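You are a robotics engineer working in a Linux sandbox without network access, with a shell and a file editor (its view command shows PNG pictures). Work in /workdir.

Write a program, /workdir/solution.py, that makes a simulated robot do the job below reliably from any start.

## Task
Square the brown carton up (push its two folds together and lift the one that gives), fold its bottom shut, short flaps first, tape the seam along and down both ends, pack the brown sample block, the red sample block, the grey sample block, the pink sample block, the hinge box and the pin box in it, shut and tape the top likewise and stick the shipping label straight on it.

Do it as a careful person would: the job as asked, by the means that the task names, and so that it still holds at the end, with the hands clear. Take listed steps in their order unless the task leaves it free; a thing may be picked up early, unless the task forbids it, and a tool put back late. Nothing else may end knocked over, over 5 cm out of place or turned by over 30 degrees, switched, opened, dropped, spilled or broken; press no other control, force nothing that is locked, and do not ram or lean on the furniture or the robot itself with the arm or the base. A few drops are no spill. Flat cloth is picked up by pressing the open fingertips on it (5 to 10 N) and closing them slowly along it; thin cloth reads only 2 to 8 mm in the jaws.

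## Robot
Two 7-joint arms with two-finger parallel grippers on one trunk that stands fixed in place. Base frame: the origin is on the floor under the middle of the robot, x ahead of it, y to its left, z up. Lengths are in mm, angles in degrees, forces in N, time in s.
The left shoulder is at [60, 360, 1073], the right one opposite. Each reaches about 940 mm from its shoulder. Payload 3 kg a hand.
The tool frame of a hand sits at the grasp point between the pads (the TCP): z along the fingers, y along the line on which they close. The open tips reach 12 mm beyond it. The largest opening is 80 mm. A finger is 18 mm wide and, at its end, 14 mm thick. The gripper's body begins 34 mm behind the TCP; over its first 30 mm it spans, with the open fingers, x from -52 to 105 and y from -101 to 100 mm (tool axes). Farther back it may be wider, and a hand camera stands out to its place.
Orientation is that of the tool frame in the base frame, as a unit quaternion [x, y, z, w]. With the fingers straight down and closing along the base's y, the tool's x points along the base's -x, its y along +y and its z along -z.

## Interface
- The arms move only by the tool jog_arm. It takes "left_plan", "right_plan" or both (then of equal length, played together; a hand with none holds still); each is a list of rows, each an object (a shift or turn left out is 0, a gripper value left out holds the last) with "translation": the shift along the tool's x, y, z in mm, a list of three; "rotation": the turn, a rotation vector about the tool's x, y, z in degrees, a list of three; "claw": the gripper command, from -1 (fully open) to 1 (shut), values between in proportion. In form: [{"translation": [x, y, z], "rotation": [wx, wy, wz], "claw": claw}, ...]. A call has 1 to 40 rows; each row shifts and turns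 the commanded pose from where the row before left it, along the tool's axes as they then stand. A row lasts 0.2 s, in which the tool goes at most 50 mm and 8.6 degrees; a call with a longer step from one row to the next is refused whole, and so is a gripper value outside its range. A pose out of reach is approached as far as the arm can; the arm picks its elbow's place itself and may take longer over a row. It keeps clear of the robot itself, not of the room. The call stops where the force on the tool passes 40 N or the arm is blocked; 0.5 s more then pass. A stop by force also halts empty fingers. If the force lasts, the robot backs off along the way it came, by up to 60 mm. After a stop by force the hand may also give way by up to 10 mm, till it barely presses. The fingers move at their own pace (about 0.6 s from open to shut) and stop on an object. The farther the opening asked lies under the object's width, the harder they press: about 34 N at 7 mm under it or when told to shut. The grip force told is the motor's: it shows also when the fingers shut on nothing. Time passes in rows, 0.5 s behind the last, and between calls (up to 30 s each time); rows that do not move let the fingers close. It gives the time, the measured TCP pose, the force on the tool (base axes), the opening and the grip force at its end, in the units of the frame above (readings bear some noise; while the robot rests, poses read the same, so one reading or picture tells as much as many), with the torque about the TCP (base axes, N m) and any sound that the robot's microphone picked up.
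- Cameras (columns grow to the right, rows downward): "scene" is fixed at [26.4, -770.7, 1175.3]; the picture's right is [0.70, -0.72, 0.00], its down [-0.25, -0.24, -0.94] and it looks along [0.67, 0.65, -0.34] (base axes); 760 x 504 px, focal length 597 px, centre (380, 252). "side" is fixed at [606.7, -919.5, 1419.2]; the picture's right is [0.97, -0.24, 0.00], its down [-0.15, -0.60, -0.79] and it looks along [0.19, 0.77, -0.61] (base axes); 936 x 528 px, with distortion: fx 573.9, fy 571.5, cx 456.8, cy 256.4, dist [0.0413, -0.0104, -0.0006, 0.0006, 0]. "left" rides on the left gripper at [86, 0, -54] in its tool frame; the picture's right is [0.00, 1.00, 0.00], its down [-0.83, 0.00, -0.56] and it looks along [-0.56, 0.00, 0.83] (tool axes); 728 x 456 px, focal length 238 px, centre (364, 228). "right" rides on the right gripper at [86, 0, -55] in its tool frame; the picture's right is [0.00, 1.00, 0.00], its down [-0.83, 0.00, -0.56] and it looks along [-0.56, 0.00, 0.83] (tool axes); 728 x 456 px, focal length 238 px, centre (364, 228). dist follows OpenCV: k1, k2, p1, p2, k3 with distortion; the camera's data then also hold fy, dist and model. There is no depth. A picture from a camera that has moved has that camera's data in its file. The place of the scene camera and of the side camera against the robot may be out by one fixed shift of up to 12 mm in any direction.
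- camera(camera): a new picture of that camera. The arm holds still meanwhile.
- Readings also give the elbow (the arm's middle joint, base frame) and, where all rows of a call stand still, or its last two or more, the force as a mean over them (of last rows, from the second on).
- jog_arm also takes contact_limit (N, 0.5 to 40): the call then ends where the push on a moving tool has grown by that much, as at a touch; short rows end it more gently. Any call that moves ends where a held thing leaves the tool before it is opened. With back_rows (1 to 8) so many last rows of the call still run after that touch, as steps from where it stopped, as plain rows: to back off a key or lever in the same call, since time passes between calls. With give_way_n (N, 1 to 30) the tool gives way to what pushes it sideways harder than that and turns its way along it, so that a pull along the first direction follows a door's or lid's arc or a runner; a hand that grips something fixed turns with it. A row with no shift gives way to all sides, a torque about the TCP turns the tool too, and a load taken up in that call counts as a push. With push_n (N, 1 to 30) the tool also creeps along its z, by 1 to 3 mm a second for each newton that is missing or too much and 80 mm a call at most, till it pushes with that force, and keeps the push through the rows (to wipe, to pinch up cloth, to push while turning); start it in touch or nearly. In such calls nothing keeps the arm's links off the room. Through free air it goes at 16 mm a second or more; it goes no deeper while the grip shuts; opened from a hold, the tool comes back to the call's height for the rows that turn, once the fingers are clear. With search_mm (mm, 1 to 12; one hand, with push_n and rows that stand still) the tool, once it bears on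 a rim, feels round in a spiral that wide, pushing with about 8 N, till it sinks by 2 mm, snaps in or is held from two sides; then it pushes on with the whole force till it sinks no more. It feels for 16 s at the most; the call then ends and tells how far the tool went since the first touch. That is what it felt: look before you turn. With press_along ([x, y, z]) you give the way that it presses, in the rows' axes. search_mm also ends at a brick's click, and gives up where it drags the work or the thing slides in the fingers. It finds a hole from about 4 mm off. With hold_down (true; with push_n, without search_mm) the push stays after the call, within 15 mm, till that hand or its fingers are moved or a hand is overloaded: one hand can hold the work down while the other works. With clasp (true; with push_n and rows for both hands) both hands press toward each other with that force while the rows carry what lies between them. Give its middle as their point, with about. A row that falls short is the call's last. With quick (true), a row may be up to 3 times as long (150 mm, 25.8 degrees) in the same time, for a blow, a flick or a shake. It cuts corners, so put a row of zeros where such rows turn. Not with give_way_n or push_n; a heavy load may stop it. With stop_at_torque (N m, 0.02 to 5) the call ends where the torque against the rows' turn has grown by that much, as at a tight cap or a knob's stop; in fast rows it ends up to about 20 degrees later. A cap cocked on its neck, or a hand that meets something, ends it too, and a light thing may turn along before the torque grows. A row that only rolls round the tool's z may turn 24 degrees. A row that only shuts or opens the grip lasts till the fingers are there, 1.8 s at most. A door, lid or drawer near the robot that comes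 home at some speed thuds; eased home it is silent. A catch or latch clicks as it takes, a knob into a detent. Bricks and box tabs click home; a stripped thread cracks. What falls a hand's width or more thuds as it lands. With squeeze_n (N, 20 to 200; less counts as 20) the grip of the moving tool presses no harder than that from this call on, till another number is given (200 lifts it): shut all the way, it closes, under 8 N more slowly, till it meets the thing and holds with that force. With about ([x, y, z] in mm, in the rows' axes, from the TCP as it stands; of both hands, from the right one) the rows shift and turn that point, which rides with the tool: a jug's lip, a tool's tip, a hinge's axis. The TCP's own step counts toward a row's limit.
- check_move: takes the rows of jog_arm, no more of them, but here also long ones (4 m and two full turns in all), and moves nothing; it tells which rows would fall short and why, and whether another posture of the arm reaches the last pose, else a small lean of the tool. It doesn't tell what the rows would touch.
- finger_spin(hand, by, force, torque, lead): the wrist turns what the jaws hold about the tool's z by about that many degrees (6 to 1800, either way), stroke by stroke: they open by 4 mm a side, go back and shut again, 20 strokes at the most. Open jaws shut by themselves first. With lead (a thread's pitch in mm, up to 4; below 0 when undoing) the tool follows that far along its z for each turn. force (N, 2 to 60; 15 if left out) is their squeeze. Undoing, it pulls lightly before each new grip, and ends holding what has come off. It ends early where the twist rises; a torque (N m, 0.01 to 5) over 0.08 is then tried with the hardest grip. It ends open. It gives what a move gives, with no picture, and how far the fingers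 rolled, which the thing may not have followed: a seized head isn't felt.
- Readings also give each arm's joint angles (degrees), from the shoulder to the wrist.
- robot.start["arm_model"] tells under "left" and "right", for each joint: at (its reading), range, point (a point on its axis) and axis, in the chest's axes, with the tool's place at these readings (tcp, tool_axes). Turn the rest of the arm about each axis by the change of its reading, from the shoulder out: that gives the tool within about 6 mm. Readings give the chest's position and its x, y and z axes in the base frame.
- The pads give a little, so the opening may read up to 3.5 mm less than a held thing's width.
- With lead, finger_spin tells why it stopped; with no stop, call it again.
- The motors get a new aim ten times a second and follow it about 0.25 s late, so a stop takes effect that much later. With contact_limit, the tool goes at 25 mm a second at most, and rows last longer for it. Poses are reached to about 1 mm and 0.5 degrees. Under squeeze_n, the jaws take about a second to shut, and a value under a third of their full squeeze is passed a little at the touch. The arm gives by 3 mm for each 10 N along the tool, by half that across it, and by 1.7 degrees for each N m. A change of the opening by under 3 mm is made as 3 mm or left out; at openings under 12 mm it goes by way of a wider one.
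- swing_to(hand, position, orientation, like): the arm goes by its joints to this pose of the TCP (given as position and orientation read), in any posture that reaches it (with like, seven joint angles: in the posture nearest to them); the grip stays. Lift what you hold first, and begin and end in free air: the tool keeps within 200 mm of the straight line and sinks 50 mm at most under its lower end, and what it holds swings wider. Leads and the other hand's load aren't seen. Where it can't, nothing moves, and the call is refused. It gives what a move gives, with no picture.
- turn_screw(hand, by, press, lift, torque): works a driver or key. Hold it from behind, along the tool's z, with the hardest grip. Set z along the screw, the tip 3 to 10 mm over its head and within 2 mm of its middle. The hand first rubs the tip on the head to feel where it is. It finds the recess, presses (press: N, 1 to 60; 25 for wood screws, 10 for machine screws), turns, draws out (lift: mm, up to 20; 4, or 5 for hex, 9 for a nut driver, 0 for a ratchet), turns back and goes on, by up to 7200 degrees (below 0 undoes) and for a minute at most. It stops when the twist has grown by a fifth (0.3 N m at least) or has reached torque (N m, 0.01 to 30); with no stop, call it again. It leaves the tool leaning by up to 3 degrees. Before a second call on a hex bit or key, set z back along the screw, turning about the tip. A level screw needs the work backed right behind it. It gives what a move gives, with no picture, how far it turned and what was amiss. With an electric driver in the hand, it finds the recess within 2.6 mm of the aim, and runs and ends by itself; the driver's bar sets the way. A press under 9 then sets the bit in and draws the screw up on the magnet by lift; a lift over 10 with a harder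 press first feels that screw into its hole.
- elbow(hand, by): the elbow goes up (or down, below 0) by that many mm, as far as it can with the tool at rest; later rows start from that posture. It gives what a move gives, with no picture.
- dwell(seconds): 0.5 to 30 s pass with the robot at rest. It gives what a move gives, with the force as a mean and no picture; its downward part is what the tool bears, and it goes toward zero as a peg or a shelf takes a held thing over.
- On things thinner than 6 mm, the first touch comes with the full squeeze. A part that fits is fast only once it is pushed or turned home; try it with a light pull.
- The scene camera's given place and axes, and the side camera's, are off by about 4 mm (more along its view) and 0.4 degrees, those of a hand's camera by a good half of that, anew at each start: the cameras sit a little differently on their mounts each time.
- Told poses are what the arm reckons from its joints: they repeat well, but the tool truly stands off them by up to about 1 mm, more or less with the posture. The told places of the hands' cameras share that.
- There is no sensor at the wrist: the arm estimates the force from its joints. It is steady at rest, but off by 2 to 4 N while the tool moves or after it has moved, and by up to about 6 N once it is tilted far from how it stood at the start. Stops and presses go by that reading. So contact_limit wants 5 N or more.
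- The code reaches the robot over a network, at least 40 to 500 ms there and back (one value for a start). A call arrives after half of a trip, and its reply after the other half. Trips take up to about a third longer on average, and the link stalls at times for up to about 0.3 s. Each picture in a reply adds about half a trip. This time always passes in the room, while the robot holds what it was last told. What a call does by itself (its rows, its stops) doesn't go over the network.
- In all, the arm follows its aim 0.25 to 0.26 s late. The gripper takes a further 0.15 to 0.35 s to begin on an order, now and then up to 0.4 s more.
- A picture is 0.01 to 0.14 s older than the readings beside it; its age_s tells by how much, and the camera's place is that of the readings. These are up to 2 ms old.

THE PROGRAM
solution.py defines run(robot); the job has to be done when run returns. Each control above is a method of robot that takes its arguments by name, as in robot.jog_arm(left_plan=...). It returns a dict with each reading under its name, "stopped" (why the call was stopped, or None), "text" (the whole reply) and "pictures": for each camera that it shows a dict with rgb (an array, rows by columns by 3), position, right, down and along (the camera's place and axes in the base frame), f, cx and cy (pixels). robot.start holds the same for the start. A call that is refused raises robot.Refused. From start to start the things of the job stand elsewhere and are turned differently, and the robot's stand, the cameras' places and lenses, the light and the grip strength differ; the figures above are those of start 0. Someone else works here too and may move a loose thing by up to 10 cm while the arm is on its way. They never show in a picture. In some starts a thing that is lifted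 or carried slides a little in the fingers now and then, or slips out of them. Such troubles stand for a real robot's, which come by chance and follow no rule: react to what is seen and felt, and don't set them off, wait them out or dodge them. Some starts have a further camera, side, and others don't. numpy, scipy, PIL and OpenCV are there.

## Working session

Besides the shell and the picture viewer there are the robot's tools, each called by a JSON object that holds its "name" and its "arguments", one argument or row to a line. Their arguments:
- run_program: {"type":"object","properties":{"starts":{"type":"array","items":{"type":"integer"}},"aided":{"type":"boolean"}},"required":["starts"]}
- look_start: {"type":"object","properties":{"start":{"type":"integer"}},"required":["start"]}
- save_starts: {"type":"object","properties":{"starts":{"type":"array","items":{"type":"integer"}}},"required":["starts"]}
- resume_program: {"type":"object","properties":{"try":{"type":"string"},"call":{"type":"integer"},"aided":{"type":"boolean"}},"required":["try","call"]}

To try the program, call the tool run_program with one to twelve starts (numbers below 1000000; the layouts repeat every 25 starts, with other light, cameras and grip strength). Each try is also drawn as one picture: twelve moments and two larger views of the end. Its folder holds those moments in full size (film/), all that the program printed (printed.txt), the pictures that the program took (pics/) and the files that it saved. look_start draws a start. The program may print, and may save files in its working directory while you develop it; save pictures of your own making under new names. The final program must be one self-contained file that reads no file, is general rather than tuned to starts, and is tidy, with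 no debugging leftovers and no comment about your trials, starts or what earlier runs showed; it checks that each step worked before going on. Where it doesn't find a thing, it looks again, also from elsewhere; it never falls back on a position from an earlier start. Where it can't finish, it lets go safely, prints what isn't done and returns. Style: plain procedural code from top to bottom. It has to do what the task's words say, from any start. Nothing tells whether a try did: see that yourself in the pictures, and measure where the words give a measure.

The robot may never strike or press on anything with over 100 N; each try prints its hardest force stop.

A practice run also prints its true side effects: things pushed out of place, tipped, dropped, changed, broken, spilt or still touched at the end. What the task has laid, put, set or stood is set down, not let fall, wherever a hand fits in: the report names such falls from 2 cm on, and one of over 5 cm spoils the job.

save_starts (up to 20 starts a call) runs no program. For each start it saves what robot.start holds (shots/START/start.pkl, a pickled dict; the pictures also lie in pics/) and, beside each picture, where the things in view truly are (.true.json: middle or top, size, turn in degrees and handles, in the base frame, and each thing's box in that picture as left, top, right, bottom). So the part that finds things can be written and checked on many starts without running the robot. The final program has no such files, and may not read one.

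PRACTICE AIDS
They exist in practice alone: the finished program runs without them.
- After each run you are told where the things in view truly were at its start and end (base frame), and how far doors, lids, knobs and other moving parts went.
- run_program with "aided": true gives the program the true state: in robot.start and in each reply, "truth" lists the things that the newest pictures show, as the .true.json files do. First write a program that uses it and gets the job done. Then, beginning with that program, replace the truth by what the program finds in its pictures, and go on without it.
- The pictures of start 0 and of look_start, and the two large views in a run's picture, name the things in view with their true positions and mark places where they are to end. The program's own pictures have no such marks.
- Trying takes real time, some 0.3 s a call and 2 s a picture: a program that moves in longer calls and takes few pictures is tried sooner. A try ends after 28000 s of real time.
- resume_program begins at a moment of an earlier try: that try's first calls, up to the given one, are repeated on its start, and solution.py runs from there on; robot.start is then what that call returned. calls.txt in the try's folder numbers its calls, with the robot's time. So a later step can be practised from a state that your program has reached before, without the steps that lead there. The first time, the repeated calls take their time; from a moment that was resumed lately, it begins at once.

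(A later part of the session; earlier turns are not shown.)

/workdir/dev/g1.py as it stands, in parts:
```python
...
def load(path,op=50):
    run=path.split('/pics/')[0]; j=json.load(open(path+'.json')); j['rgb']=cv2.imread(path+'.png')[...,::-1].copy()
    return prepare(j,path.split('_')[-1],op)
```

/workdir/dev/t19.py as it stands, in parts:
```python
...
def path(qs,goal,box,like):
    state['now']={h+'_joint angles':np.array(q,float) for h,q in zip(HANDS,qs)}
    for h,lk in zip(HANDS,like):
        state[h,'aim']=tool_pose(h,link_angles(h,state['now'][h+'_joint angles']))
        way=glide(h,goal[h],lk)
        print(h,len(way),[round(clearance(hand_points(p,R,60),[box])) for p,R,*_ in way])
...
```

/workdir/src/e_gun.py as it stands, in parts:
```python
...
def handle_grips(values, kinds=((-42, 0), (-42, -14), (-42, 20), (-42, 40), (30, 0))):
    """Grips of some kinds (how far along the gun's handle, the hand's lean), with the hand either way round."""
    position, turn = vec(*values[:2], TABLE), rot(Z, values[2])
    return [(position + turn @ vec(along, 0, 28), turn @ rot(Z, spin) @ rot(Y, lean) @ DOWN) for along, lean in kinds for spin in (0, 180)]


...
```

```bash
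cd /workdir && cat > dev/ends.py <<'EOF'
"""ends.py out runs... : close-ups of the finished carton from the program's own last pictures"""
import sys,glob,json,os,cv2,numpy as np
def crop(f,c):
    j=json.load(open(f[:-4]+'.json')); im=cv2.imread(f); r=np.array(c)-j['position']; d=r@j['along']
    if d<150: return None
    u=j['cx']+j['f']*(r@j['right'])/d; v=j['cy']+j['f']*(r@j['down'])/d; h=int(j['f']*165/d)
    if not(h<u<728-h and h*0.6<v<456-h*0.6): return None
    return cv2.resize(cv2.getRectSubPix(im,(2*h,int(1.5*h)),(u,v)),(240,180),interpolation=cv2.INTER_CUBIC)[::-1,::-1] if j['down'][2]>0 else cv2.resize(cv2.getRectSubPix(im,(2*h,int(1.5*h)),(u,v)),(240,180),interpolation=cv2.INTER_CUBIC)
tiles=[]
for run in sys.argv[2:]:
    row=[]
    for hand in ('left','right'):
        for f in sorted(glob.glob(f'{run}/pics/*_{hand}.png'))[::-1][:8]:
            t=crop(f,(626,-316,815))
            if t is not None: row.append(np.ascontiguousarray(t)); cv2.putText(row[-1],run[-3:]+' '+os.path.basename(f)[:5],(3,14),0,0.5,(0,255,255),1); break
        else: row.append(np.zeros((180,240,3),np.uint8))
    tiles.append(np.hstack(row))
while len(tiles)%3: tiles.append(0*tiles[0])
cv2.imwrite(sys.argv[1],np.vstack([np.hstack(tiles[i:i+3]) for i in range(0,len(tiles),3)]))
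EOF
python dev/ends.py tmp/a.png runs/111_start30*
```

```text
(no output)
```

View /workdir/tmp/a.png

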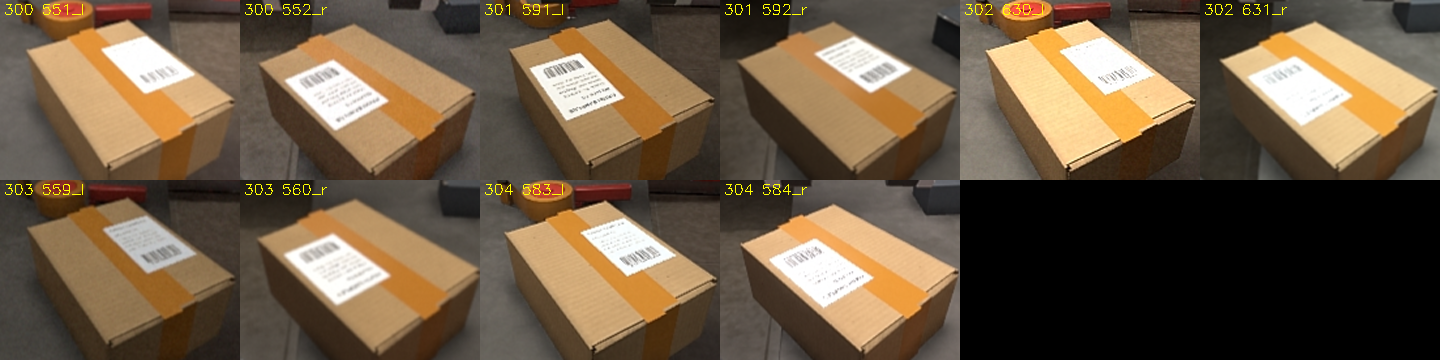

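```bash
cd /workdir && cmp solution.py tmp/final_v2.py && echo "solution.py = final_v2"
```

```text
solution.py = final_v2
```

{"name": "run_program", "arguments": {
  "starts": [305,306,307,308,309,310,311,312,313,314]
}}

```text
start 305: the program ran to its end; ended at 1369 s after 633 calls; force stops 0; side effects: none; picture: runs/112_start305/film.png
truly, at the start (base frame, mm): brown carton middle [737.0, -156.0, 742.0], turned -99.0 degrees; sample block middle [624.0, 94.0, 751.0], turned -86.0 degrees; brown carton inside top [693.0, -149.0, 828.0], turned -99.0 degrees; sample block middle [572.0, 218.0, 751.0], turned 78.0 degrees; sample block middle [877.0, 221.0, 751.0], turned -134.0 degrees; sample block middle [748.0, 270.0, 751.0], turned 76.0 degrees; hinge box middle [737.0, 92.0, 756.0], turned 106.0 degrees; pin box middle [665.0, 251.0, 756.0], turned -68.0 degrees; shipping label middle [907.0, 81.0, 815.0], turned -111.0 degrees; brown carton left bottom flap middle [653.0, -108.0, 749.0], turned to 0.0 degrees (shut 90.0, open 0.0); brown carton front bottom flap middle [644.0, -142.0, 742.0], turned to 0.0 degrees (shut 90.0, open 0.0); brown carton back bottom flap middle [618.0, -310.0, 752.0], turned to 0.0 degrees (shut 90.0, open 0.0); brown carton left wall middle [742.0, -121.0, 749.0], turned to 2.0 degrees (shut 90.0, open 0.0); brown carton right bottom flap middle [617.0, -345.0, 745.0], turned to -0.0 degrees (shut 90.0, open 0.0); brown carton back wall middle [711.0, -324.0, 752.0], turned to 178.0 degrees (shut 90.0, open 0.0); brown carton right wall middle [706.0, -359.0, 745.0], turned to 2.0 degrees (shut 90.0, open 0.0)
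truly, at the end (base frame, mm): brown carton middle [693.0, -262.0, 792.0], turned -55.0 degrees; sample block middle [661.0, -288.0, 754.0], turned 35.0 degrees; brown carton inside top [623.0, -312.0, 748.0], turned -55.0 degrees; sample block middle [591.0, -339.0, 754.0], turned -144.0 degrees; sample block middle [660.0, -289.0, 776.0], turned -145.0 degrees; sample block middle [591.0, -339.0, 776.0], turned 36.0 degrees; hinge box middle [660.0, -290.0, 803.0], turned -144.0 degrees; pin box middle [590.0, -339.0, 803.0], turned -144.0 degrees; shipping label middle [597.0, -345.0, 845.0], turned -145.0 degrees; red tape gun middle [855.0, -558.0, 769.0], turned 6.0 degrees; brown carton right wall middle [695.0, -414.0, 792.0], turned to 87.7 degrees (shut 90.0, open 0.0); brown carton right top flap middle [669.0, -380.0, 838.0], turned to 91.7 degrees (shut 90.0, open 0.0); brown carton left top flap middle [580.0, -250.0, 838.0], turned to 91.9 degrees (shut 90.0, open 0.0); brown carton right bottom flap middle [669.0, -380.0, 745.0], turned to 89.7 degrees (shut 90.0, open 0.0); brown carton front top flap middle [658.0, -287.0, 843.0], turned to 90.2 degrees (shut 90.0, open 0.0); brown carton left wall middle [554.0, -216.0, 792.0], turned to 87.7 degrees (shut 90.0, open 0.0)
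truly, parts that move: brown carton left bottom flap turns from 90 (shut) to 0 (open) degrees: 0 at the start, -0.1 to 172 on the way, 89.7 at the end; brown carton front bottom flap turns from 90 (shut) to 0 (open) degrees: 0 at the start, 0 to 90.3 on the way, 90 at the end; brown carton back bottom flap turns from 90 (shut) to 0 (open) degrees: 0 at the start, -2.5 to 90.3 on the way, 90 at the end; brown carton left wall turns from 90 (shut) to 0 (open) degrees: 2 at the start, 2 to 94.8 on the way, 87.7 at the end; brown carton right bottom flap turns from 90 (shut) to 0 (open) degrees: -0 at the start, -0.4 to 172 on the way, 89.7 at the end; brown carton back wall turns from 90 (shut) to 0 (open) degrees: 178 at the start, 85.2 to 178 on the way, 92.3 at the end; brown carton right wall turns from 90 (shut) to 0 (open) degrees: 2 at the start, 2 to 94.8 on the way, 87.7 at the end; brown carton right top flap turns from 90 (shut) to 0 (open) degrees: -0 at the start, -0.3 to 172 on the way, 91.7 at the end
The carton is packed, taped and labelled.

start 306: the program ran to its end; ended at 1249 s after 497 calls; force stops 0; side effects: none; picture: runs/112_start306/film.png
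truly, at the start (base frame, mm): brown carton middle [709.0, -137.0, 742.0], turned -91.0 degrees; sample block middle [591.0, 50.0, 751.0], turned 172.0 degrees; brown carton inside top [665.0, -136.0, 828.0], turned -91.0 degrees; sample block middle [595.0, 134.0, 751.0], turned 22.0 degrees; sample block middle [685.0, 45.0, 751.0], turned -105.0 degrees; sample block middle [683.0, 146.0, 751.0], turned -80.0 degrees; hinge box middle [776.0, 91.0, 756.0], turned -72.0 degrees; pin box middle [764.0, 193.0, 756.0], turned 126.0 degrees; shipping label middle [869.0, 69.0, 815.0], turned -99.0 degrees; brown carton back bottom flap middle [612.0, -305.0, 752.0], turned to 0.0 degrees (shut 90.0, open 0.0); brown carton right bottom flap middle [615.0, -340.0, 745.0], turned to -0.0 degrees (shut 90.0, open 0.0); brown carton back wall middle [705.0, -307.0, 752.0], turned to 178.0 degrees (shut 90.0, open 0.0); brown carton front bottom flap middle [615.0, -135.0, 742.0], turned to 0.0 degrees (shut 90.0, open 0.0); brown carton right wall middle [705.0, -343.0, 745.0], turned to 2.0 degrees (shut 90.0, open 0.0); brown carton left bottom flap middle [620.0, -100.0, 749.0], turned to 0.0 degrees (shut 90.0, open 0.0); brown carton left wall middle [710.0, -102.0, 749.0], turned to 2.0 degrees (shut 90.0, open 0.0)
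truly, at the end (base frame, mm): brown carton middle [694.0, -261.0, 792.0], turned -54.0 degrees; sample block middle [659.0, -290.0, 754.0], turned -144.0 degrees; brown carton inside top [624.0, -313.0, 748.0], turned -54.0 degrees; sample block middle [590.0, -341.0, 754.0], turned -144.0 degrees; sample block middle [659.0, -291.0, 776.0], turned 36.0 degrees; sample block middle [591.0, -341.0, 776.0], turned 36.0 degrees; hinge box middle [659.0, -291.0, 803.0], turned 36.0 degrees; pin box middle [591.0, -341.0, 803.0], turned 36.0 degrees; shipping label middle [596.0, -346.0, 845.0], turned -144.0 degrees; red tape gun middle [751.0, -550.0, 769.0], turned 22.0 degrees; brown carton right wall middle [698.0, -413.0, 792.0], turned to 87.8 degrees (shut 90.0, open 0.0); brown carton right top flap middle [671.0, -380.0, 837.0], turned to 93.1 degrees (shut 90.0, open 0.0); brown carton left top flap middle [581.0, -251.0, 837.0], turned to 93.2 degrees (shut 90.0, open 0.0); brown carton back top flap middle [593.0, -343.0, 843.0], turned to 90.2 degrees (shut 90.0, open 0.0); brown carton front top flap middle [659.0, -287.0, 843.0], turned to 90.3 degrees (shut 90.0, open 0.0); brown carton left wall middle [554.0, -217.0, 792.0], turned to 87.8 degrees (shut 90.0, open 0.0)
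truly, parts that move: brown carton back bottom flap turns from 90 (shut) to 0 (open) degrees: 0 at the start, -2.9 to 90.4 on the way, 90 at the end; brown carton right bottom flap turns from 90 (shut) to 0 (open) degrees: -0 at the start, -0 to 172 on the way, 89.7 at the end; brown carton back wall turns from 90 (shut) to 0 (open) degrees: 178 at the start, 85.6 to 178 on the way, 92.2 at the end; brown carton front bottom flap turns from 90 (shut) to 0 (open) degrees: 0 at the start, 0 to 90.3 on the way, 90 at the end; brown carton right wall turns from 90 (shut) to 0 (open) degrees: 2 at the start, 2 to 94.4 on the way, 87.8 at the end; brown carton left bottom flap turns from 90 (shut) to 0 (open) degrees: 0 at the start, 0 to 172 on the way, 89.7 at the end; brown carton left wall turns from 90 (shut) to 0 (open) degrees: 2 at the start, 2 to 94.4 on the way, 87.8 at the end; brown carton right top flap turns from 90 (shut) to 0 (open) degrees: -0 at the start, -0.2 to 172 on the way, 93.1 at the end
The carton is packed, taped and labelled.

start 307: the program ran to its end; ended at 1101 s after 566 calls; force stops 2, the hardest at 40 N; side effects: none; picture: runs/112_start307/film.png
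truly, at the start (base frame, mm): brown carton middle [770.0, -285.0, 742.0], turned -89.0 degrees; sample block middle [680.0, 137.0, 751.0], turned 162.0 degrees; brown carton inside top [725.0, -285.0, 828.0], turned -89.0 degrees; sample block middle [601.0, 50.0, 751.0], turned -92.0 degrees; sample block middle [647.0, -75.0, 751.0], turned -15.0 degrees; sample block middle [681.0, 50.0, 751.0], turned -88.0 degrees; hinge box middle [761.0, -55.0, 756.0], turned -88.0 degrees; pin box middle [773.0, 62.0, 756.0], turned 3.0 degrees; shipping label middle [865.0, -25.0, 815.0], turned -90.0 degrees; brown carton front bottom flap middle [676.0, -286.0, 742.0], turned to 0.0 degrees (shut 90.0, open 0.0); brown carton left bottom flap middle [679.0, -251.0, 749.0], turned to 0.0 degrees (shut 90.0, open 0.0); brown carton back bottom flap middle [679.0, -456.0, 752.0], turned to 0.0 degrees (shut 90.0, open 0.0); brown carton right bottom flap middle [684.0, -491.0, 745.0], turned to -0.0 degrees (shut 90.0, open 0.0); brown carton left wall middle [769.0, -249.0, 749.0], turned to 2.0 degrees (shut 90.0, open 0.0); brown carton back wall middle [773.0, -454.0, 752.0], turned to 178.0 degrees (shut 90.0, open 0.0); brown carton right wall middle [773.0, -490.0, 745.0], turned to 2.0 degrees (shut 90.0, open 0.0)
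truly, at the end (base frame, mm): brown carton middle [691.0, -264.0, 792.0], turned -54.0 degrees; sample block middle [656.0, -292.0, 754.0], turned -145.0 degrees; brown carton inside top [621.0, -314.0, 748.0], turned -54.0 degrees; sample block middle [587.0, -341.0, 754.0], turned -145.0 degrees; sample block middle [658.0, -291.0, 776.0], turned -145.0 degrees; sample block middle [588.0, -341.0, 776.0], turned -144.0 degrees; hinge box middle [655.0, -293.0, 803.0], turned -145.0 degrees; pin box middle [588.0, -341.0, 803.0], turned -144.0 degrees; shipping label middle [595.0, -347.0, 845.0], turned -144.0 degrees; red tape gun middle [732.0, -676.0, 769.0], turned 10.0 degrees; brown carton left top flap middle [578.0, -252.0, 838.0], turned to 91.6 degrees (shut 90.0, open 0.0); brown carton front top flap middle [656.0, -289.0, 843.0], turned to 90.2 degrees (shut 90.0, open 0.0); brown carton left wall middle [552.0, -218.0, 792.0], turned to 87.7 degrees (shut 90.0, open 0.0); brown carton right wall middle [694.0, -416.0, 792.0], turned to 87.7 degrees (shut 90.0, open 0.0); brown carton back top flap middle [589.0, -345.0, 843.0], turned to 90.3 degrees (shut 90.0, open 0.0); brown carton right top flap middle [668.0, -382.0, 838.0], turned to 91.8 degrees (shut 90.0, open 0.0)
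truly, parts that move: brown carton front bottom flap turns from 90 (shut) to 0 (open) degrees: 0 at the start, 0 to 90.3 on the way, 90 at the end; brown carton left bottom flap turns from 90 (shut) to 0 (open) degrees: 0 at the start, 0 to 172 on the way, 89.7 at the end; brown carton back bottom flap turns from 90 (shut) to 0 (open) degrees: 0 at the start, -2.6 to 90.3 on the way, 90 at the end; brown carton right bottom flap turns from 90 (shut) to 0 (open) degrees: -0 at the start, -0.2 to 172 on the way, 89.7 at the end; brown carton left wall turns from 90 (shut) to 0 (open) degrees: 2 at the start, 2 to 94.7 on the way, 87.7 at the end; brown carton back wall turns from 90 (shut) to 0 (open) degrees: 178 at the start, 85.3 to 178 on the way, 92.3 at the end; brown carton right wall turns from 90 (shut) to 0 (open) degrees: 2 at the start, 2 to 94.7 on the way, 87.7 at the end; brown carton back top flap turns from 90 (shut) to 0 (open) degrees: 0 at the start, 0 to 90.3 on the way, 90.3 at the end
The carton is packed, taped and labelled.

start 308: the program ran to its end; ended at 1293 s after 587 calls; force stops 1, the hardest at 40 N; side effects: none; picture: runs/112_start308/film.png
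truly, at the start (base frame, mm): brown carton middle [727.0, -297.0, 742.0], turned -92.0 degrees; sample block middle [598.0, -53.0, 751.0], turned -88.0 degrees; brown carton inside top [682.0, -295.0, 828.0], turned -92.0 degrees; sample block middle [674.0, 201.0, 751.0], turned -114.0 degrees; sample block middle [701.0, -95.0, 751.0], turned -61.0 degrees; sample block middle [842.0, 110.0, 751.0], turned 63.0 degrees; hinge box middle [798.0, -74.0, 756.0], turned 89.0 degrees; pin box middle [680.0, 74.0, 756.0], turned -77.0 degrees; shipping label middle [895.0, -65.0, 815.0], turned -109.0 degrees; brown carton front bottom flap middle [633.0, -293.0, 742.0], turned to 0.0 degrees (shut 90.0, open 0.0); brown carton back bottom flap middle [626.0, -463.0, 752.0], turned to 0.0 degrees (shut 90.0, open 0.0); brown carton left bottom flap middle [638.0, -258.0, 749.0], turned to 0.0 degrees (shut 90.0, open 0.0); brown carton right bottom flap middle [629.0, -498.0, 745.0], turned to -0.0 degrees (shut 90.0, open 0.0); brown carton left wall middle [728.0, -262.0, 749.0], turned to 2.0 degrees (shut 90.0, open 0.0); brown carton back wall middle [720.0, -466.0, 752.0], turned to 178.0 degrees (shut 90.0, open 0.0); brown carton right wall middle [719.0, -502.0, 745.0], turned to 2.0 degrees (shut 90.0, open 0.0)
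truly, at the end (base frame, mm): brown carton middle [695.0, -265.0, 792.0], turned -55.0 degrees; sample block middle [659.0, -294.0, 754.0], turned 34.0 degrees; brown carton inside top [624.0, -315.0, 748.0], turned -55.0 degrees; sample block middle [590.0, -343.0, 755.0], turned 35.0 degrees; sample block middle [661.0, -293.0, 776.0], turned 34.0 degrees; sample block middle [589.0, -343.0, 776.0], turned -146.0 degrees; hinge box middle [659.0, -294.0, 803.0], turned 35.0 degrees; pin box middle [589.0, -343.0, 803.0], turned -145.0 degrees; shipping label middle [592.0, -341.0, 845.0], turned -145.0 degrees; red tape gun middle [765.0, -677.0, 769.0], turned 15.0 degrees; brown carton left top flap middle [582.0, -252.0, 837.0], turned to 92.5 degrees (shut 90.0, open 0.0); brown carton left wall middle [556.0, -218.0, 792.0], turned to 87.8 degrees (shut 90.0, open 0.0); brown carton front top flap middle [660.0, -290.0, 843.0], turned to 90.3 degrees (shut 90.0, open 0.0); brown carton right wall middle [696.0, -418.0, 792.0], turned to 87.8 degrees (shut 90.0, open 0.0); brown carton back top flap middle [592.0, -345.0, 843.0], turned to 90.2 degrees (shut 90.0, open 0.0); brown carton right top flap middle [670.0, -383.0, 837.0], turned to 92.7 degrees (shut 90.0, open 0.0)
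truly, parts that move: brown carton front bottom flap turns from 90 (shut) to 0 (open) degrees: 0 at the start, 0 to 90.3 on the way, 90 at the end; brown carton back bottom flap turns from 90 (shut) to 0 (open) degrees: 0 at the start, -3.2 to 90.3 on the way, 90 at the end; brown carton left bottom flap turns from 90 (shut) to 0 (open) degrees: 0 at the start, -0.1 to 172 on the way, 89.7 at the end; brown carton right bottom flap turns from 90 (shut) to 0 (open) degrees: -0 at the start, -0.2 to 172 on the way, 89.7 at the end; brown carton left wall turns from 90 (shut) to 0 (open) degrees: 2 at the start, 2 to 94.3 on the way, 87.8 at the end; brown carton back wall turns from 90 (shut) to 0 (open) degrees: 178 at the start, 85.6 to 178 on the way, 92.2 at the end; brown carton right wall turns from 90 (shut) to 0 (open) degrees: 2 at the start, 2 to 94.4 on the way, 87.8 at the end; brown carton right top flap turns from 90 (shut) to 0 (open) degrees: -0 at the start, -0 to 172 on the way, 92.7 at the end
The carton is packed, taped and labelled.

start 309: the program ran to its end; ended at 679 s after 357 calls; force stops 0; side effects: none; picture: runs/112_start309/film.png
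truly, at the start (base frame, mm): brown carton middle [669.0, -239.0, 742.0], turned -89.0 degrees; sample block middle [603.0, -41.0, 751.0], turned -126.0 degrees; brown carton inside top [625.0, -240.0, 828.0], turned -89.0 degrees; sample block middle [604.0, 65.0, 751.0], turned 149.0 degrees; sample block middle [741.0, 5.0, 751.0], turned 126.0 degrees; sample block middle [712.0, 172.0, 751.0], turned 90.0 degrees; hinge box middle [788.0, 137.0, 756.0], turned -86.0 degrees; pin box middle [796.0, 236.0, 756.0], turned -71.0 degrees; shipping label middle [879.0, -8.0, 815.0], turned -107.0 degrees; brown carton back bottom flap middle [579.0, -411.0, 752.0], turned to 0.0 degrees (shut 90.0, open 0.0); brown carton back wall middle [673.0, -409.0, 752.0], turned to 178.0 degrees (shut 90.0, open 0.0); brown carton front bottom flap middle [575.0, -241.0, 742.0], turned to 0.0 degrees (shut 90.0, open 0.0); brown carton left bottom flap middle [578.0, -206.0, 749.0], turned to 0.0 degrees (shut 90.0, open 0.0); brown carton left wall middle [668.0, -204.0, 749.0], turned to 2.0 degrees (shut 90.0, open 0.0); brown carton right bottom flap middle [584.0, -446.0, 745.0], turned to -0.0 degrees (shut 90.0, open 0.0); brown carton right wall middle [674.0, -444.0, 745.0], turned to 2.0 degrees (shut 90.0, open 0.0)
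truly, at the end (base frame, mm): brown carton middle [624.0, -325.0, 876.0], turned -38.0 degrees; sample block middle [595.0, 165.0, 751.0], turned -180.0 degrees; brown carton inside top [677.0, -257.0, 921.0], turned -38.0 degrees; sample block middle [604.0, 65.0, 751.0], turned 149.0 degrees; sample block middle [715.0, 44.0, 751.0], turned 91.0 degrees; sample block middle [712.0, 172.0, 751.0], turned 90.0 degrees; hinge box middle [788.0, 137.0, 756.0], turned -86.0 degrees; pin box middle [796.0, 236.0, 756.0], turned -71.0 degrees; shipping label middle [879.0, -8.0, 815.0], turned -107.0 degrees; brown carton front bottom flap middle [645.0, -298.0, 953.0], turned to 53.4 degrees (shut 90.0, open 0.0); brown carton right bottom flap middle [743.0, -306.0, 922.0], turned to 92.1 degrees (shut 90.0, open 0.0); brown carton back bottom flap middle [715.0, -220.0, 953.0], turned to 53.5 degrees (shut 90.0, open 0.0); brown carton right wall middle [776.0, -334.0, 876.0], turned to 87.7 degrees (shut 90.0, open 0.0); brown carton left bottom flap middle [617.0, -212.0, 922.0], turned to 91.7 degrees (shut 90.0, open 0.0); brown carton front top flap middle [624.0, -325.0, 783.0], turned to -0.2 degrees (shut 90.0, open 0.0); brown carton back wall middle [736.0, -193.0, 876.0], turned to 92.3 degrees (shut 90.0, open 0.0)
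truly, parts that move: brown carton back bottom flap turns from 90 (shut) to 0 (open) degrees: 0 at the start, -3.3 to 90.3 on the way, 53.5 at the end; brown carton back wall turns from 90 (shut) to 0 (open) degrees: 178 at the start, 84.9 to 178 on the way, 92.3 at the end; brown carton front bottom flap turns from 90 (shut) to 0 (open) degrees: 0 at the start, 0 to 90.3 on the way, 53.4 at the end; brown carton left bottom flap turns from 90 (shut) to 0 (open) degrees: 0 at the start, -0.8 to 172 on the way, 91.7 at the end; brown carton left wall turns from 90 (shut) to 0 (open) degrees: 2 at the start, 2 to 95.1 on the way, 87.7 at the end; brown carton right bottom flap turns from 90 (shut) to 0 (open) degrees: -0 at the start, -0.5 to 172 on the way, 92.1 at the end; brown carton right wall turns from 90 (shut) to 0 (open) degrees: 2 at the start, 2 to 95.1 on the way, 87.7 at the end; brown carton back top flap turns from 90 (shut) to 0 (open) degrees: 0 at the start, 0 to 0 on the way, 0 at the end
tape_seam: the gun has slipped in the fingers
tape_seam: the tape gun was not found
tape_seam: the tape gun was not found
tape_seam: the tape gun was not found
Stopped, because it went wrong four times. Not done: tape the bottom, turn the carton over, pack it, carry it to the taping place, fold the top's short flaps, fold the top's long flaps, tape the top, carry it to the labelling place, take the label, lay it on the carton, press it down, put the tape gun back.

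start 310: the program ran to its end; ended at 1127 s after 517 calls; force stops 1, the hardest at 40 N; side effects: none; picture: runs/112_start310/film.png
truly, at the start (base frame, mm): brown carton middle [711.0, -150.0, 742.0], turned -84.0 degrees; sample block middle [588.0, 148.0, 751.0], turned 8.0 degrees; brown carton inside top [667.0, -155.0, 828.0], turned -84.0 degrees; sample block middle [708.0, 277.0, 751.0], turned 64.0 degrees; sample block middle [619.0, 32.0, 751.0], turned -85.0 degrees; sample block middle [611.0, 264.0, 751.0], turned -4.0 degrees; hinge box middle [751.0, 130.0, 756.0], turned -81.0 degrees; pin box middle [870.0, 239.0, 756.0], turned 147.0 degrees; shipping label middle [844.0, 101.0, 815.0], turned -100.0 degrees; brown carton left bottom flap middle [618.0, -125.0, 749.0], turned to 0.0 degrees (shut 90.0, open 0.0); brown carton front bottom flap middle [618.0, -160.0, 742.0], turned to 0.0 degrees (shut 90.0, open 0.0); brown carton back bottom flap middle [636.0, -329.0, 752.0], turned to 0.0 degrees (shut 90.0, open 0.0); brown carton right bottom flap middle [643.0, -363.0, 745.0], turned to -0.0 degrees (shut 90.0, open 0.0); brown carton left wall middle [708.0, -115.0, 749.0], turned to 2.0 degrees (shut 90.0, open 0.0); brown carton back wall middle [729.0, -319.0, 752.0], turned to 178.0 degrees (shut 90.0, open 0.0); brown carton right wall middle [733.0, -354.0, 745.0], turned to 2.0 degrees (shut 90.0, open 0.0)
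truly, at the end (base frame, mm): brown carton middle [695.0, -265.0, 792.0], turned -55.0 degrees; sample block middle [661.0, -293.0, 754.0], turned 35.0 degrees; brown carton inside top [624.0, -315.0, 748.0], turned -55.0 degrees; sample block middle [590.0, -342.0, 754.0], turned 36.0 degrees; sample block middle [662.0, -292.0, 776.0], turned 34.0 degrees; sample block middle [591.0, -341.0, 776.0], turned -145.0 degrees; hinge box middle [661.0, -292.0, 803.0], turned 35.0 degrees; pin box middle [591.0, -341.0, 803.0], turned 35.0 degrees; shipping label middle [594.0, -342.0, 845.0], turned -145.0 degrees; red tape gun middle [814.0, -543.0, 769.0], turned 9.0 degrees; brown carton right wall middle [696.0, -417.0, 792.0], turned to 87.7 degrees (shut 90.0, open 0.0); brown carton right top flap middle [670.0, -382.0, 838.0], turned to 91.7 degrees (shut 90.0, open 0.0); brown carton left top flap middle [582.0, -252.0, 838.0], turned to 91.9 degrees (shut 90.0, open 0.0); brown carton back top flap middle [592.0, -345.0, 843.0], turned to 90.2 degrees (shut 90.0, open 0.0); brown carton left wall middle [556.0, -218.0, 792.0], turned to 87.7 degrees (shut 90.0, open 0.0); brown carton front top flap middle [660.0, -289.0, 843.0], turned to 90.2 degrees (shut 90.0, open 0.0)
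truly, parts that move: brown carton left bottom flap turns from 90 (shut) to 0 (open) degrees: 0 at the start, -0.1 to 172 on the way, 89.7 at the end; brown carton front bottom flap turns from 90 (shut) to 0 (open) degrees: 0 at the start, 0 to 90.3 on the way, 90 at the end; brown carton back bottom flap turns from 90 (shut) to 0 (open) degrees: 0 at the start, -2.5 to 90.3 on the way, 90 at the end; brown carton right bottom flap turns from 90 (shut) to 0 (open) degrees: -0 at the start, -0 to 172 on the way, 89.7 at the end; brown carton left wall turns from 90 (shut) to 0 (open) degrees: 2 at the start, 2 to 94.6 on the way, 87.7 at the end; brown carton back wall turns from 90 (shut) to 0 (open) degrees: 178 at the start, 85.4 to 178 on the way, 92.3 at the end; brown carton right wall turns from 90 (shut) to 0 (open) degrees: 2 at the start, 2 to 94.6 on the way, 87.7 at the end; brown carton back top flap turns from 90 (shut) to 0 (open) degrees: 0 at the start, 0 to 90.3 on the way, 90.2 at the end
The carton is packed, taped and labelled.

start 311: the program ran to its end; ended at 1067 s after 510 calls; force stops 0; side effects: none; picture: runs/112_start311/film.png
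truly, at the start (base frame, mm): brown carton middle [698.0, -242.0, 742.0], turned -94.0 degrees; sample block middle [594.0, -72.0, 751.0], turned 7.0 degrees; brown carton inside top [654.0, -239.0, 828.0], turned -94.0 degrees; sample block middle [621.0, 48.0, 751.0], turned 137.0 degrees; sample block middle [757.0, -39.0, 751.0], turned -97.0 degrees; sample block middle [876.0, 83.0, 751.0], turned 92.0 degrees; hinge box middle [756.0, 192.0, 756.0], turned 46.0 degrees; pin box middle [742.0, 61.0, 756.0], turned 81.0 degrees; shipping label middle [880.0, -65.0, 815.0], turned -112.0 degrees; brown carton front bottom flap middle [605.0, -236.0, 742.0], turned to 0.0 degrees (shut 90.0, open 0.0); brown carton left bottom flap middle [611.0, -201.0, 749.0], turned to 0.0 degrees (shut 90.0, open 0.0); brown carton back bottom flap middle [593.0, -405.0, 752.0], turned to 0.0 degrees (shut 90.0, open 0.0); brown carton left wall middle [701.0, -207.0, 749.0], turned to 2.0 degrees (shut 90.0, open 0.0); brown carton back wall middle [687.0, -412.0, 752.0], turned to 178.0 degrees (shut 90.0, open 0.0); brown carton right bottom flap middle [595.0, -441.0, 745.0], turned to -0.0 degrees (shut 90.0, open 0.0); brown carton right wall middle [684.0, -447.0, 745.0], turned to 2.0 degrees (shut 90.0, open 0.0)
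truly, at the end (base frame, mm): brown carton middle [696.0, -262.0, 792.0], turned -55.0 degrees; sample block middle [660.0, -292.0, 754.0], turned -146.0 degrees; brown carton inside top [625.0, -312.0, 748.0], turned -55.0 degrees; sample block middle [591.0, -341.0, 755.0], turned 35.0 degrees; sample block middle [663.0, -290.0, 776.0], turned 34.0 degrees; sample block middle [588.0, -341.0, 776.0], turned 35.0 degrees; hinge box middle [660.0, -292.0, 803.0], turned 34.0 degrees; pin box middle [591.0, -340.0, 803.0], turned 35.0 degrees; shipping label middle [596.0, -343.0, 845.0], turned -145.0 degrees; red tape gun middle [734.0, -685.0, 769.0], turned 21.0 degrees; brown carton left top flap middle [583.0, -249.0, 838.0], turned to 91.2 degrees (shut 90.0, open 0.0); brown carton left wall middle [556.0, -215.0, 792.0], turned to 87.8 degrees (shut 90.0, open 0.0); brown carton front top flap middle [661.0, -287.0, 843.0], turned to 90.2 degrees (shut 90.0, open 0.0); brown carton back top flap middle [593.0, -342.0, 843.0], turned to 90.2 degrees (shut 90.0, open 0.0); brown carton right wall middle [697.0, -414.0, 792.0], turned to 87.8 degrees (shut 90.0, open 0.0); brown carton left bottom flap middle [583.0, -249.0, 745.0], turned to 89.7 degrees (shut 90.0, open 0.0)
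truly, parts that move: brown carton front bottom flap turns from 90 (shut) to 0 (open) degrees: 0 at the start, 0 to 90.3 on the way, 90 at the end; brown carton left bottom flap turns from 90 (shut) to 0 (open) degrees: 0 at the start, -0.3 to 172 on the way, 89.7 at the end; brown carton back bottom flap turns from 90 (shut) to 0 (open) degrees: 0 at the start, -2.6 to 90.3 on the way, 90 at the end; brown carton left wall turns from 90 (shut) to 0 (open) degrees: 2 at the start, 2 to 94.5 on the way, 87.8 at the end; brown carton back wall turns from 90 (shut) to 0 (open) degrees: 178 at the start, 85.5 to 178 on the way, 92.2 at the end; brown carton right bottom flap turns from 90 (shut) to 0 (open) degrees: -0 at the start, -0.5 to 172 on the way, 89.7 at the end; brown carton right wall turns from 90 (shut) to 0 (open) degrees: 2 at the start, 2 to 94.5 on the way, 87.8 at the end; brown carton back top flap turns from 90 (shut) to 0 (open) degrees: 0 at the start, 0 to 90.3 on the way, 90.2 at the end
The carton is packed, taped and labelled.

start 312: the program ran to its end; ended at 1096 s after 545 calls; force stops 1, the hardest at 40 N; side effects: none; picture: runs/112_start312/film.png
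truly, at the start (base frame, mm): brown carton middle [730.0, -267.0, 742.0], turned -72.0 degrees; sample block middle [575.0, -89.0, 751.0], turned 75.0 degrees; brown carton inside top [688.0, -281.0, 828.0], turned -72.0 degrees; sample block middle [607.0, 88.0, 751.0], turned 0.0 degrees; sample block middle [667.0, -14.0, 751.0], turned -15.0 degrees; sample block middle [625.0, 175.0, 751.0], turned 117.0 degrees; hinge box middle [765.0, -40.0, 756.0], turned -92.0 degrees; pin box middle [783.0, 129.0, 756.0], turned -101.0 degrees; shipping label middle [861.0, -14.0, 815.0], turned -106.0 degrees; brown carton left bottom flap middle [634.0, -262.0, 749.0], turned to 0.0 degrees (shut 90.0, open 0.0); brown carton front bottom flap middle [641.0, -296.0, 742.0], turned to 0.0 degrees (shut 90.0, open 0.0); brown carton left wall middle [719.0, -234.0, 749.0], turned to 2.0 degrees (shut 90.0, open 0.0); brown carton back bottom flap middle [694.0, -458.0, 752.0], turned to 0.0 degrees (shut 90.0, open 0.0); brown carton right bottom flap middle [708.0, -490.0, 745.0], turned to -0.0 degrees (shut 90.0, open 0.0); brown carton back wall middle [783.0, -429.0, 752.0], turned to 178.0 degrees (shut 90.0, open 0.0); brown carton left top flap middle [805.0, -206.0, 749.0], turned to 0.0 degrees (shut 90.0, open 0.0)
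truly, at the end (base frame, mm): brown carton middle [696.0, -265.0, 792.0], turned -55.0 degrees; sample block middle [661.0, -293.0, 754.0], turned 35.0 degrees; brown carton inside top [624.0, -314.0, 748.0], turned -55.0 degrees; sample block middle [590.0, -341.0, 755.0], turned -145.0 degrees; sample block middle [662.0, -292.0, 776.0], turned 34.0 degrees; sample block middle [590.0, -340.0, 776.0], turned 34.0 degrees; hinge box middle [659.0, -294.0, 803.0], turned -146.0 degrees; pin box middle [590.0, -341.0, 803.0], turned -146.0 degrees; shipping label middle [595.0, -345.0, 845.0], turned -145.0 degrees; red tape gun middle [772.0, -625.0, 769.0], turned 5.0 degrees; brown carton right wall middle [695.0, -417.0, 792.0], turned to 87.8 degrees (shut 90.0, open 0.0); brown carton left top flap middle [582.0, -251.0, 839.0], turned to 90.1 degrees (shut 90.0, open 0.0); brown carton right top flap middle [669.0, -383.0, 839.0], turned to 90.9 degrees (shut 90.0, open 0.0); brown carton left wall middle [557.0, -217.0, 792.0], turned to 87.8 degrees (shut 90.0, open 0.0); brown carton front top flap middle [660.0, -290.0, 843.0], turned to 90.2 degrees (shut 90.0, open 0.0); brown carton right bottom flap middle [669.0, -383.0, 745.0], turned to 89.7 degrees (shut 90.0, open 0.0)
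truly, parts that move: brown carton left bottom flap turns from 90 (shut) to 0 (open) degrees: 0 at the start, -0.1 to 172 on the way, 89.7 at the end; brown carton front bottom flap turns from 90 (shut) to 0 (open) degrees: 0 at the start, 0 to 90.3 on the way, 90 at the end; brown carton left wall turns from 90 (shut) to 0 (open) degrees: 2 at the start, 2 to 94.6 on the way, 87.8 at the end; brown carton back bottom flap turns from 90 (shut) to 0 (open) degrees: 0 at the start, -2.6 to 90.3 on the way, 90 at the end; brown carton right bottom flap turns from 90 (shut) to 0 (open) degrees: -0 at the start, -0.5 to 172 on the way, 89.7 at the end; brown carton back wall turns from 90 (shut) to 0 (open) degrees: 178 at the start, 85.4 to 178 on the way, 92.2 at the end; brown carton left top flap turns from 90 (shut) to 0 (open) degrees: 0 at the start, -0.3 to 172 on the way, 90.1 at the end; brown carton right top flap turns from 90 (shut) to 0 (open) degrees: -0 at the start, -0 to 172 on the way, 90.9 at the end
The carton is packed, taped and labelled.

start 313: the program ran to its end; ended at 1011 s after 480 calls; force stops 0; side effects: none; picture: runs/112_start313/film.png
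truly, at the start (base frame, mm): brown carton middle [740.0, -123.0, 742.0], turned -90.0 degrees; sample block middle [619.0, 150.0, 751.0], turned -170.0 degrees; brown carton inside top [695.0, -123.0, 828.0], turned -90.0 degrees; sample block middle [591.0, 262.0, 751.0], turned 110.0 degrees; sample block middle [785.0, 61.0, 751.0], turned 94.0 degrees; sample block middle [669.0, 77.0, 751.0], turned -177.0 degrees; hinge box middle [667.0, 296.0, 756.0], turned 96.0 degrees; pin box middle [731.0, 179.0, 756.0], turned -153.0 degrees; shipping label middle [913.0, 89.0, 815.0], turned -109.0 degrees; brown carton back bottom flap middle [646.0, -293.0, 752.0], turned to 0.0 degrees (shut 90.0, open 0.0); brown carton front bottom flap middle [646.0, -123.0, 742.0], turned to 0.0 degrees (shut 90.0, open 0.0); brown carton left bottom flap middle [650.0, -88.0, 749.0], turned to 0.0 degrees (shut 90.0, open 0.0); brown carton right bottom flap middle [650.0, -328.0, 745.0], turned to -0.0 degrees (shut 90.0, open 0.0); brown carton back wall middle [740.0, -293.0, 752.0], turned to 178.0 degrees (shut 90.0, open 0.0); brown carton left wall middle [740.0, -88.0, 749.0], turned to 2.0 degrees (shut 90.0, open 0.0); brown carton right wall middle [740.0, -328.0, 745.0], turned to 2.0 degrees (shut 90.0, open 0.0)
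truly, at the end (base frame, mm): brown carton middle [692.0, -264.0, 792.0], turned -54.0 degrees; sample block middle [658.0, -293.0, 754.0], turned 36.0 degrees; brown carton inside top [622.0, -314.0, 748.0], turned -54.0 degrees; sample block middle [589.0, -342.0, 755.0], turned 36.0 degrees; sample block middle [659.0, -291.0, 776.0], turned 35.0 degrees; sample block middle [589.0, -341.0, 776.0], turned 36.0 degrees; hinge box middle [658.0, -291.0, 803.0], turned 35.0 degrees; pin box middle [588.0, -342.0, 803.0], turned 35.0 degrees; shipping label middle [595.0, -347.0, 845.0], turned -144.0 degrees; red tape gun middle [767.0, -542.0, 769.0], turned 7.0 degrees; brown carton right wall middle [695.0, -416.0, 792.0], turned to 87.8 degrees (shut 90.0, open 0.0); brown carton right top flap middle [668.0, -382.0, 838.0], turned to 91.4 degrees (shut 90.0, open 0.0); brown carton right bottom flap middle [668.0, -382.0, 745.0], turned to 89.7 degrees (shut 90.0, open 0.0); brown carton back top flap middle [590.0, -345.0, 843.0], turned to 90.2 degrees (shut 90.0, open 0.0); brown carton left top flap middle [579.0, -252.0, 838.0], turned to 91.0 degrees (shut 90.0, open 0.0); brown carton back wall middle [555.0, -370.0, 792.0], turned to 92.2 degrees (shut 90.0, open 0.0)
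truly, parts that move: brown carton back bottom flap turns from 90 (shut) to 0 (open) degrees: 0 at the start, -2.8 to 90.4 on the way, 90 at the end; brown carton front bottom flap turns from 90 (shut) to 0 (open) degrees: 0 at the start, 0 to 90.3 on the way, 90 at the end; brown carton left bottom flap turns from 90 (shut) to 0 (open) degrees: 0 at the start, -0.2 to 172 on the way, 89.7 at the end; brown carton right bottom flap turns from 90 (shut) to 0 (open) degrees: -0 at the start, -0.2 to 172 on the way, 89.7 at the end; brown carton back wall turns from 90 (shut) to 0 (open) degrees: 178 at the start, 85.6 to 178 on the way, 92.2 at the end; brown carton left wall turns from 90 (shut) to 0 (open) degrees: 2 at the start, 2 to 94.4 on the way, 87.8 at the end; brown carton right wall turns from 90 (shut) to 0 (open) degrees: 2 at the start, 2 to 94.4 on the way, 87.8 at the end; brown carton right top flap turns from 90 (shut) to 0 (open) degrees: -0 at the start, -0.1 to 172 on the way, 91.4 at the end
The carton is packed, taped and labelled.

start 314: the program ran to its end; ended at 1098 s after 607 calls; force stops 0; side effects: none; picture: runs/112_start314/film.png
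truly, at the start (base frame, mm): brown carton middle [735.0, -205.0, 742.0], turned -90.0 degrees; sample block middle [632.0, -15.0, 751.0], turned 78.0 degrees; brown carton inside top [690.0, -205.0, 828.0], turned -90.0 degrees; sample block middle [740.0, 197.0, 751.0], turned -101.0 degrees; sample block middle [717.0, -14.0, 751.0], turned -176.0 degrees; sample block middle [628.0, 195.0, 751.0], turned -165.0 degrees; hinge box middle [889.0, 128.0, 756.0], turned 14.0 degrees; pin box middle [772.0, 51.0, 756.0], turned -3.0 degrees; shipping label middle [865.0, 25.0, 815.0], turned -90.0 degrees; brown carton front bottom flap middle [641.0, -205.0, 742.0], turned to 0.0 degrees (shut 90.0, open 0.0); brown carton left bottom flap middle [645.0, -170.0, 749.0], turned to 0.0 degrees (shut 90.0, open 0.0); brown carton back bottom flap middle [641.0, -375.0, 752.0], turned to 0.0 degrees (shut 90.0, open 0.0); brown carton right bottom flap middle [645.0, -410.0, 745.0], turned to -0.0 degrees (shut 90.0, open 0.0); brown carton left wall middle [735.0, -170.0, 749.0], turned to 2.0 degrees (shut 90.0, open 0.0); brown carton back wall middle [735.0, -375.0, 752.0], turned to 178.0 degrees (shut 90.0, open 0.0); brown carton right wall middle [735.0, -411.0, 745.0], turned to 2.0 degrees (shut 90.0, open 0.0)
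truly, at the end (base frame, mm): sample block middle [581.0, 208.0, 751.0], turned -90.0 degrees; brown carton inside top [690.0, -205.0, 828.0], turned -90.0 degrees; sample block middle [596.0, 359.0, 751.0], turned 180.0 degrees; sample block middle [797.0, -32.0, 751.0], turned -176.0 degrees; sample block middle [701.0, 359.0, 751.0], turned 180.0 degrees; hinge box middle [791.0, 345.0, 756.0], turned 90.0 degrees; pin box middle [655.0, 285.0, 756.0], turned 0.0 degrees; shipping label middle [865.0, 25.0, 815.0], turned -90.0 degrees; brown carton back wall middle [735.0, -375.0, 752.0], turned to 178.0 degrees (shut 90.0, open 0.0); brown carton back bottom flap middle [641.0, -375.0, 752.0], turned to 0.0 degrees (shut 90.0, open 0.0); brown carton right bottom flap middle [645.0, -410.0, 745.0], turned to -0.0 degrees (shut 90.0, open 0.0); brown carton right wall middle [735.0, -411.0, 745.0], turned to 2.0 degrees (shut 90.0, open 0.0); brown carton back top flap middle [829.0, -375.0, 752.0], turned to 0.0 degrees (shut 90.0, open 0.0); brown carton front bottom flap middle [641.0, -205.0, 742.0], turned to 0.0 degrees (shut 90.0, open 0.0); brown carton right top flap middle [825.0, -410.0, 745.0], turned to -0.0 degrees (shut 90.0, open 0.0); brown carton left bottom flap middle [645.0, -170.0, 749.0], turned to 0.0 degrees (shut 90.0, open 0.0)
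truly, parts that move: brown carton front bottom flap turns from 90 (shut) to 0 (open) degrees: 0 at the start, 0 to 0 on the way, 0 at the end; brown carton left bottom flap turns from 90 (shut) to 0 (open) degrees: 0 at the start, 0 to 0 on the way, 0 at the end; brown carton back bottom flap turns from 90 (shut) to 0 (open) degrees: 0 at the start, 0 to 0 on the way, 0 at the end; brown carton right bottom flap turns from 90 (shut) to 0 (open) degrees: -0 at the start, -0 to -0 on the way, -0 at the end; brown carton left wall turns from 90 (shut) to 0 (open) degrees: 2 at the start, 2 to 2 on the way, 2 at the end; brown carton back wall turns from 90 (shut) to 0 (open) degrees: 178 at the start, 178 to 178 on the way, 178 at the end; brown carton right wall turns from 90 (shut) to 0 (open) degrees: 2 at the start, 2 to 2 on the way, 2 at the end; brown carton back top flap turns from 90 (shut) to 0 (open) degrees: 0 at the start, 0 to 0 on the way, 0 at the end
clear_carton_area: the table could not be cleared for the carton
clear_carton_area: there is no room to get at the grey sample block
clear_carton_area: there is no room to get at the grey sample block
clear_carton_area: there is no room to get at the grey sample block
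Stopped, because it went wrong four times. Not done: clear the carton's place, lay the tape gun aside, open the carton, stand it on end, square it up, fold the bottom's short flaps, fold the bottom's long flaps, tape the bottom, turn the carton over, pack it, carry it to the taping place, fold the top's short flaps, fold the top's long flaps, tape the top, carry it to the labelling place, take the label, lay it on the carton, press it down, put the tape gun back.
```

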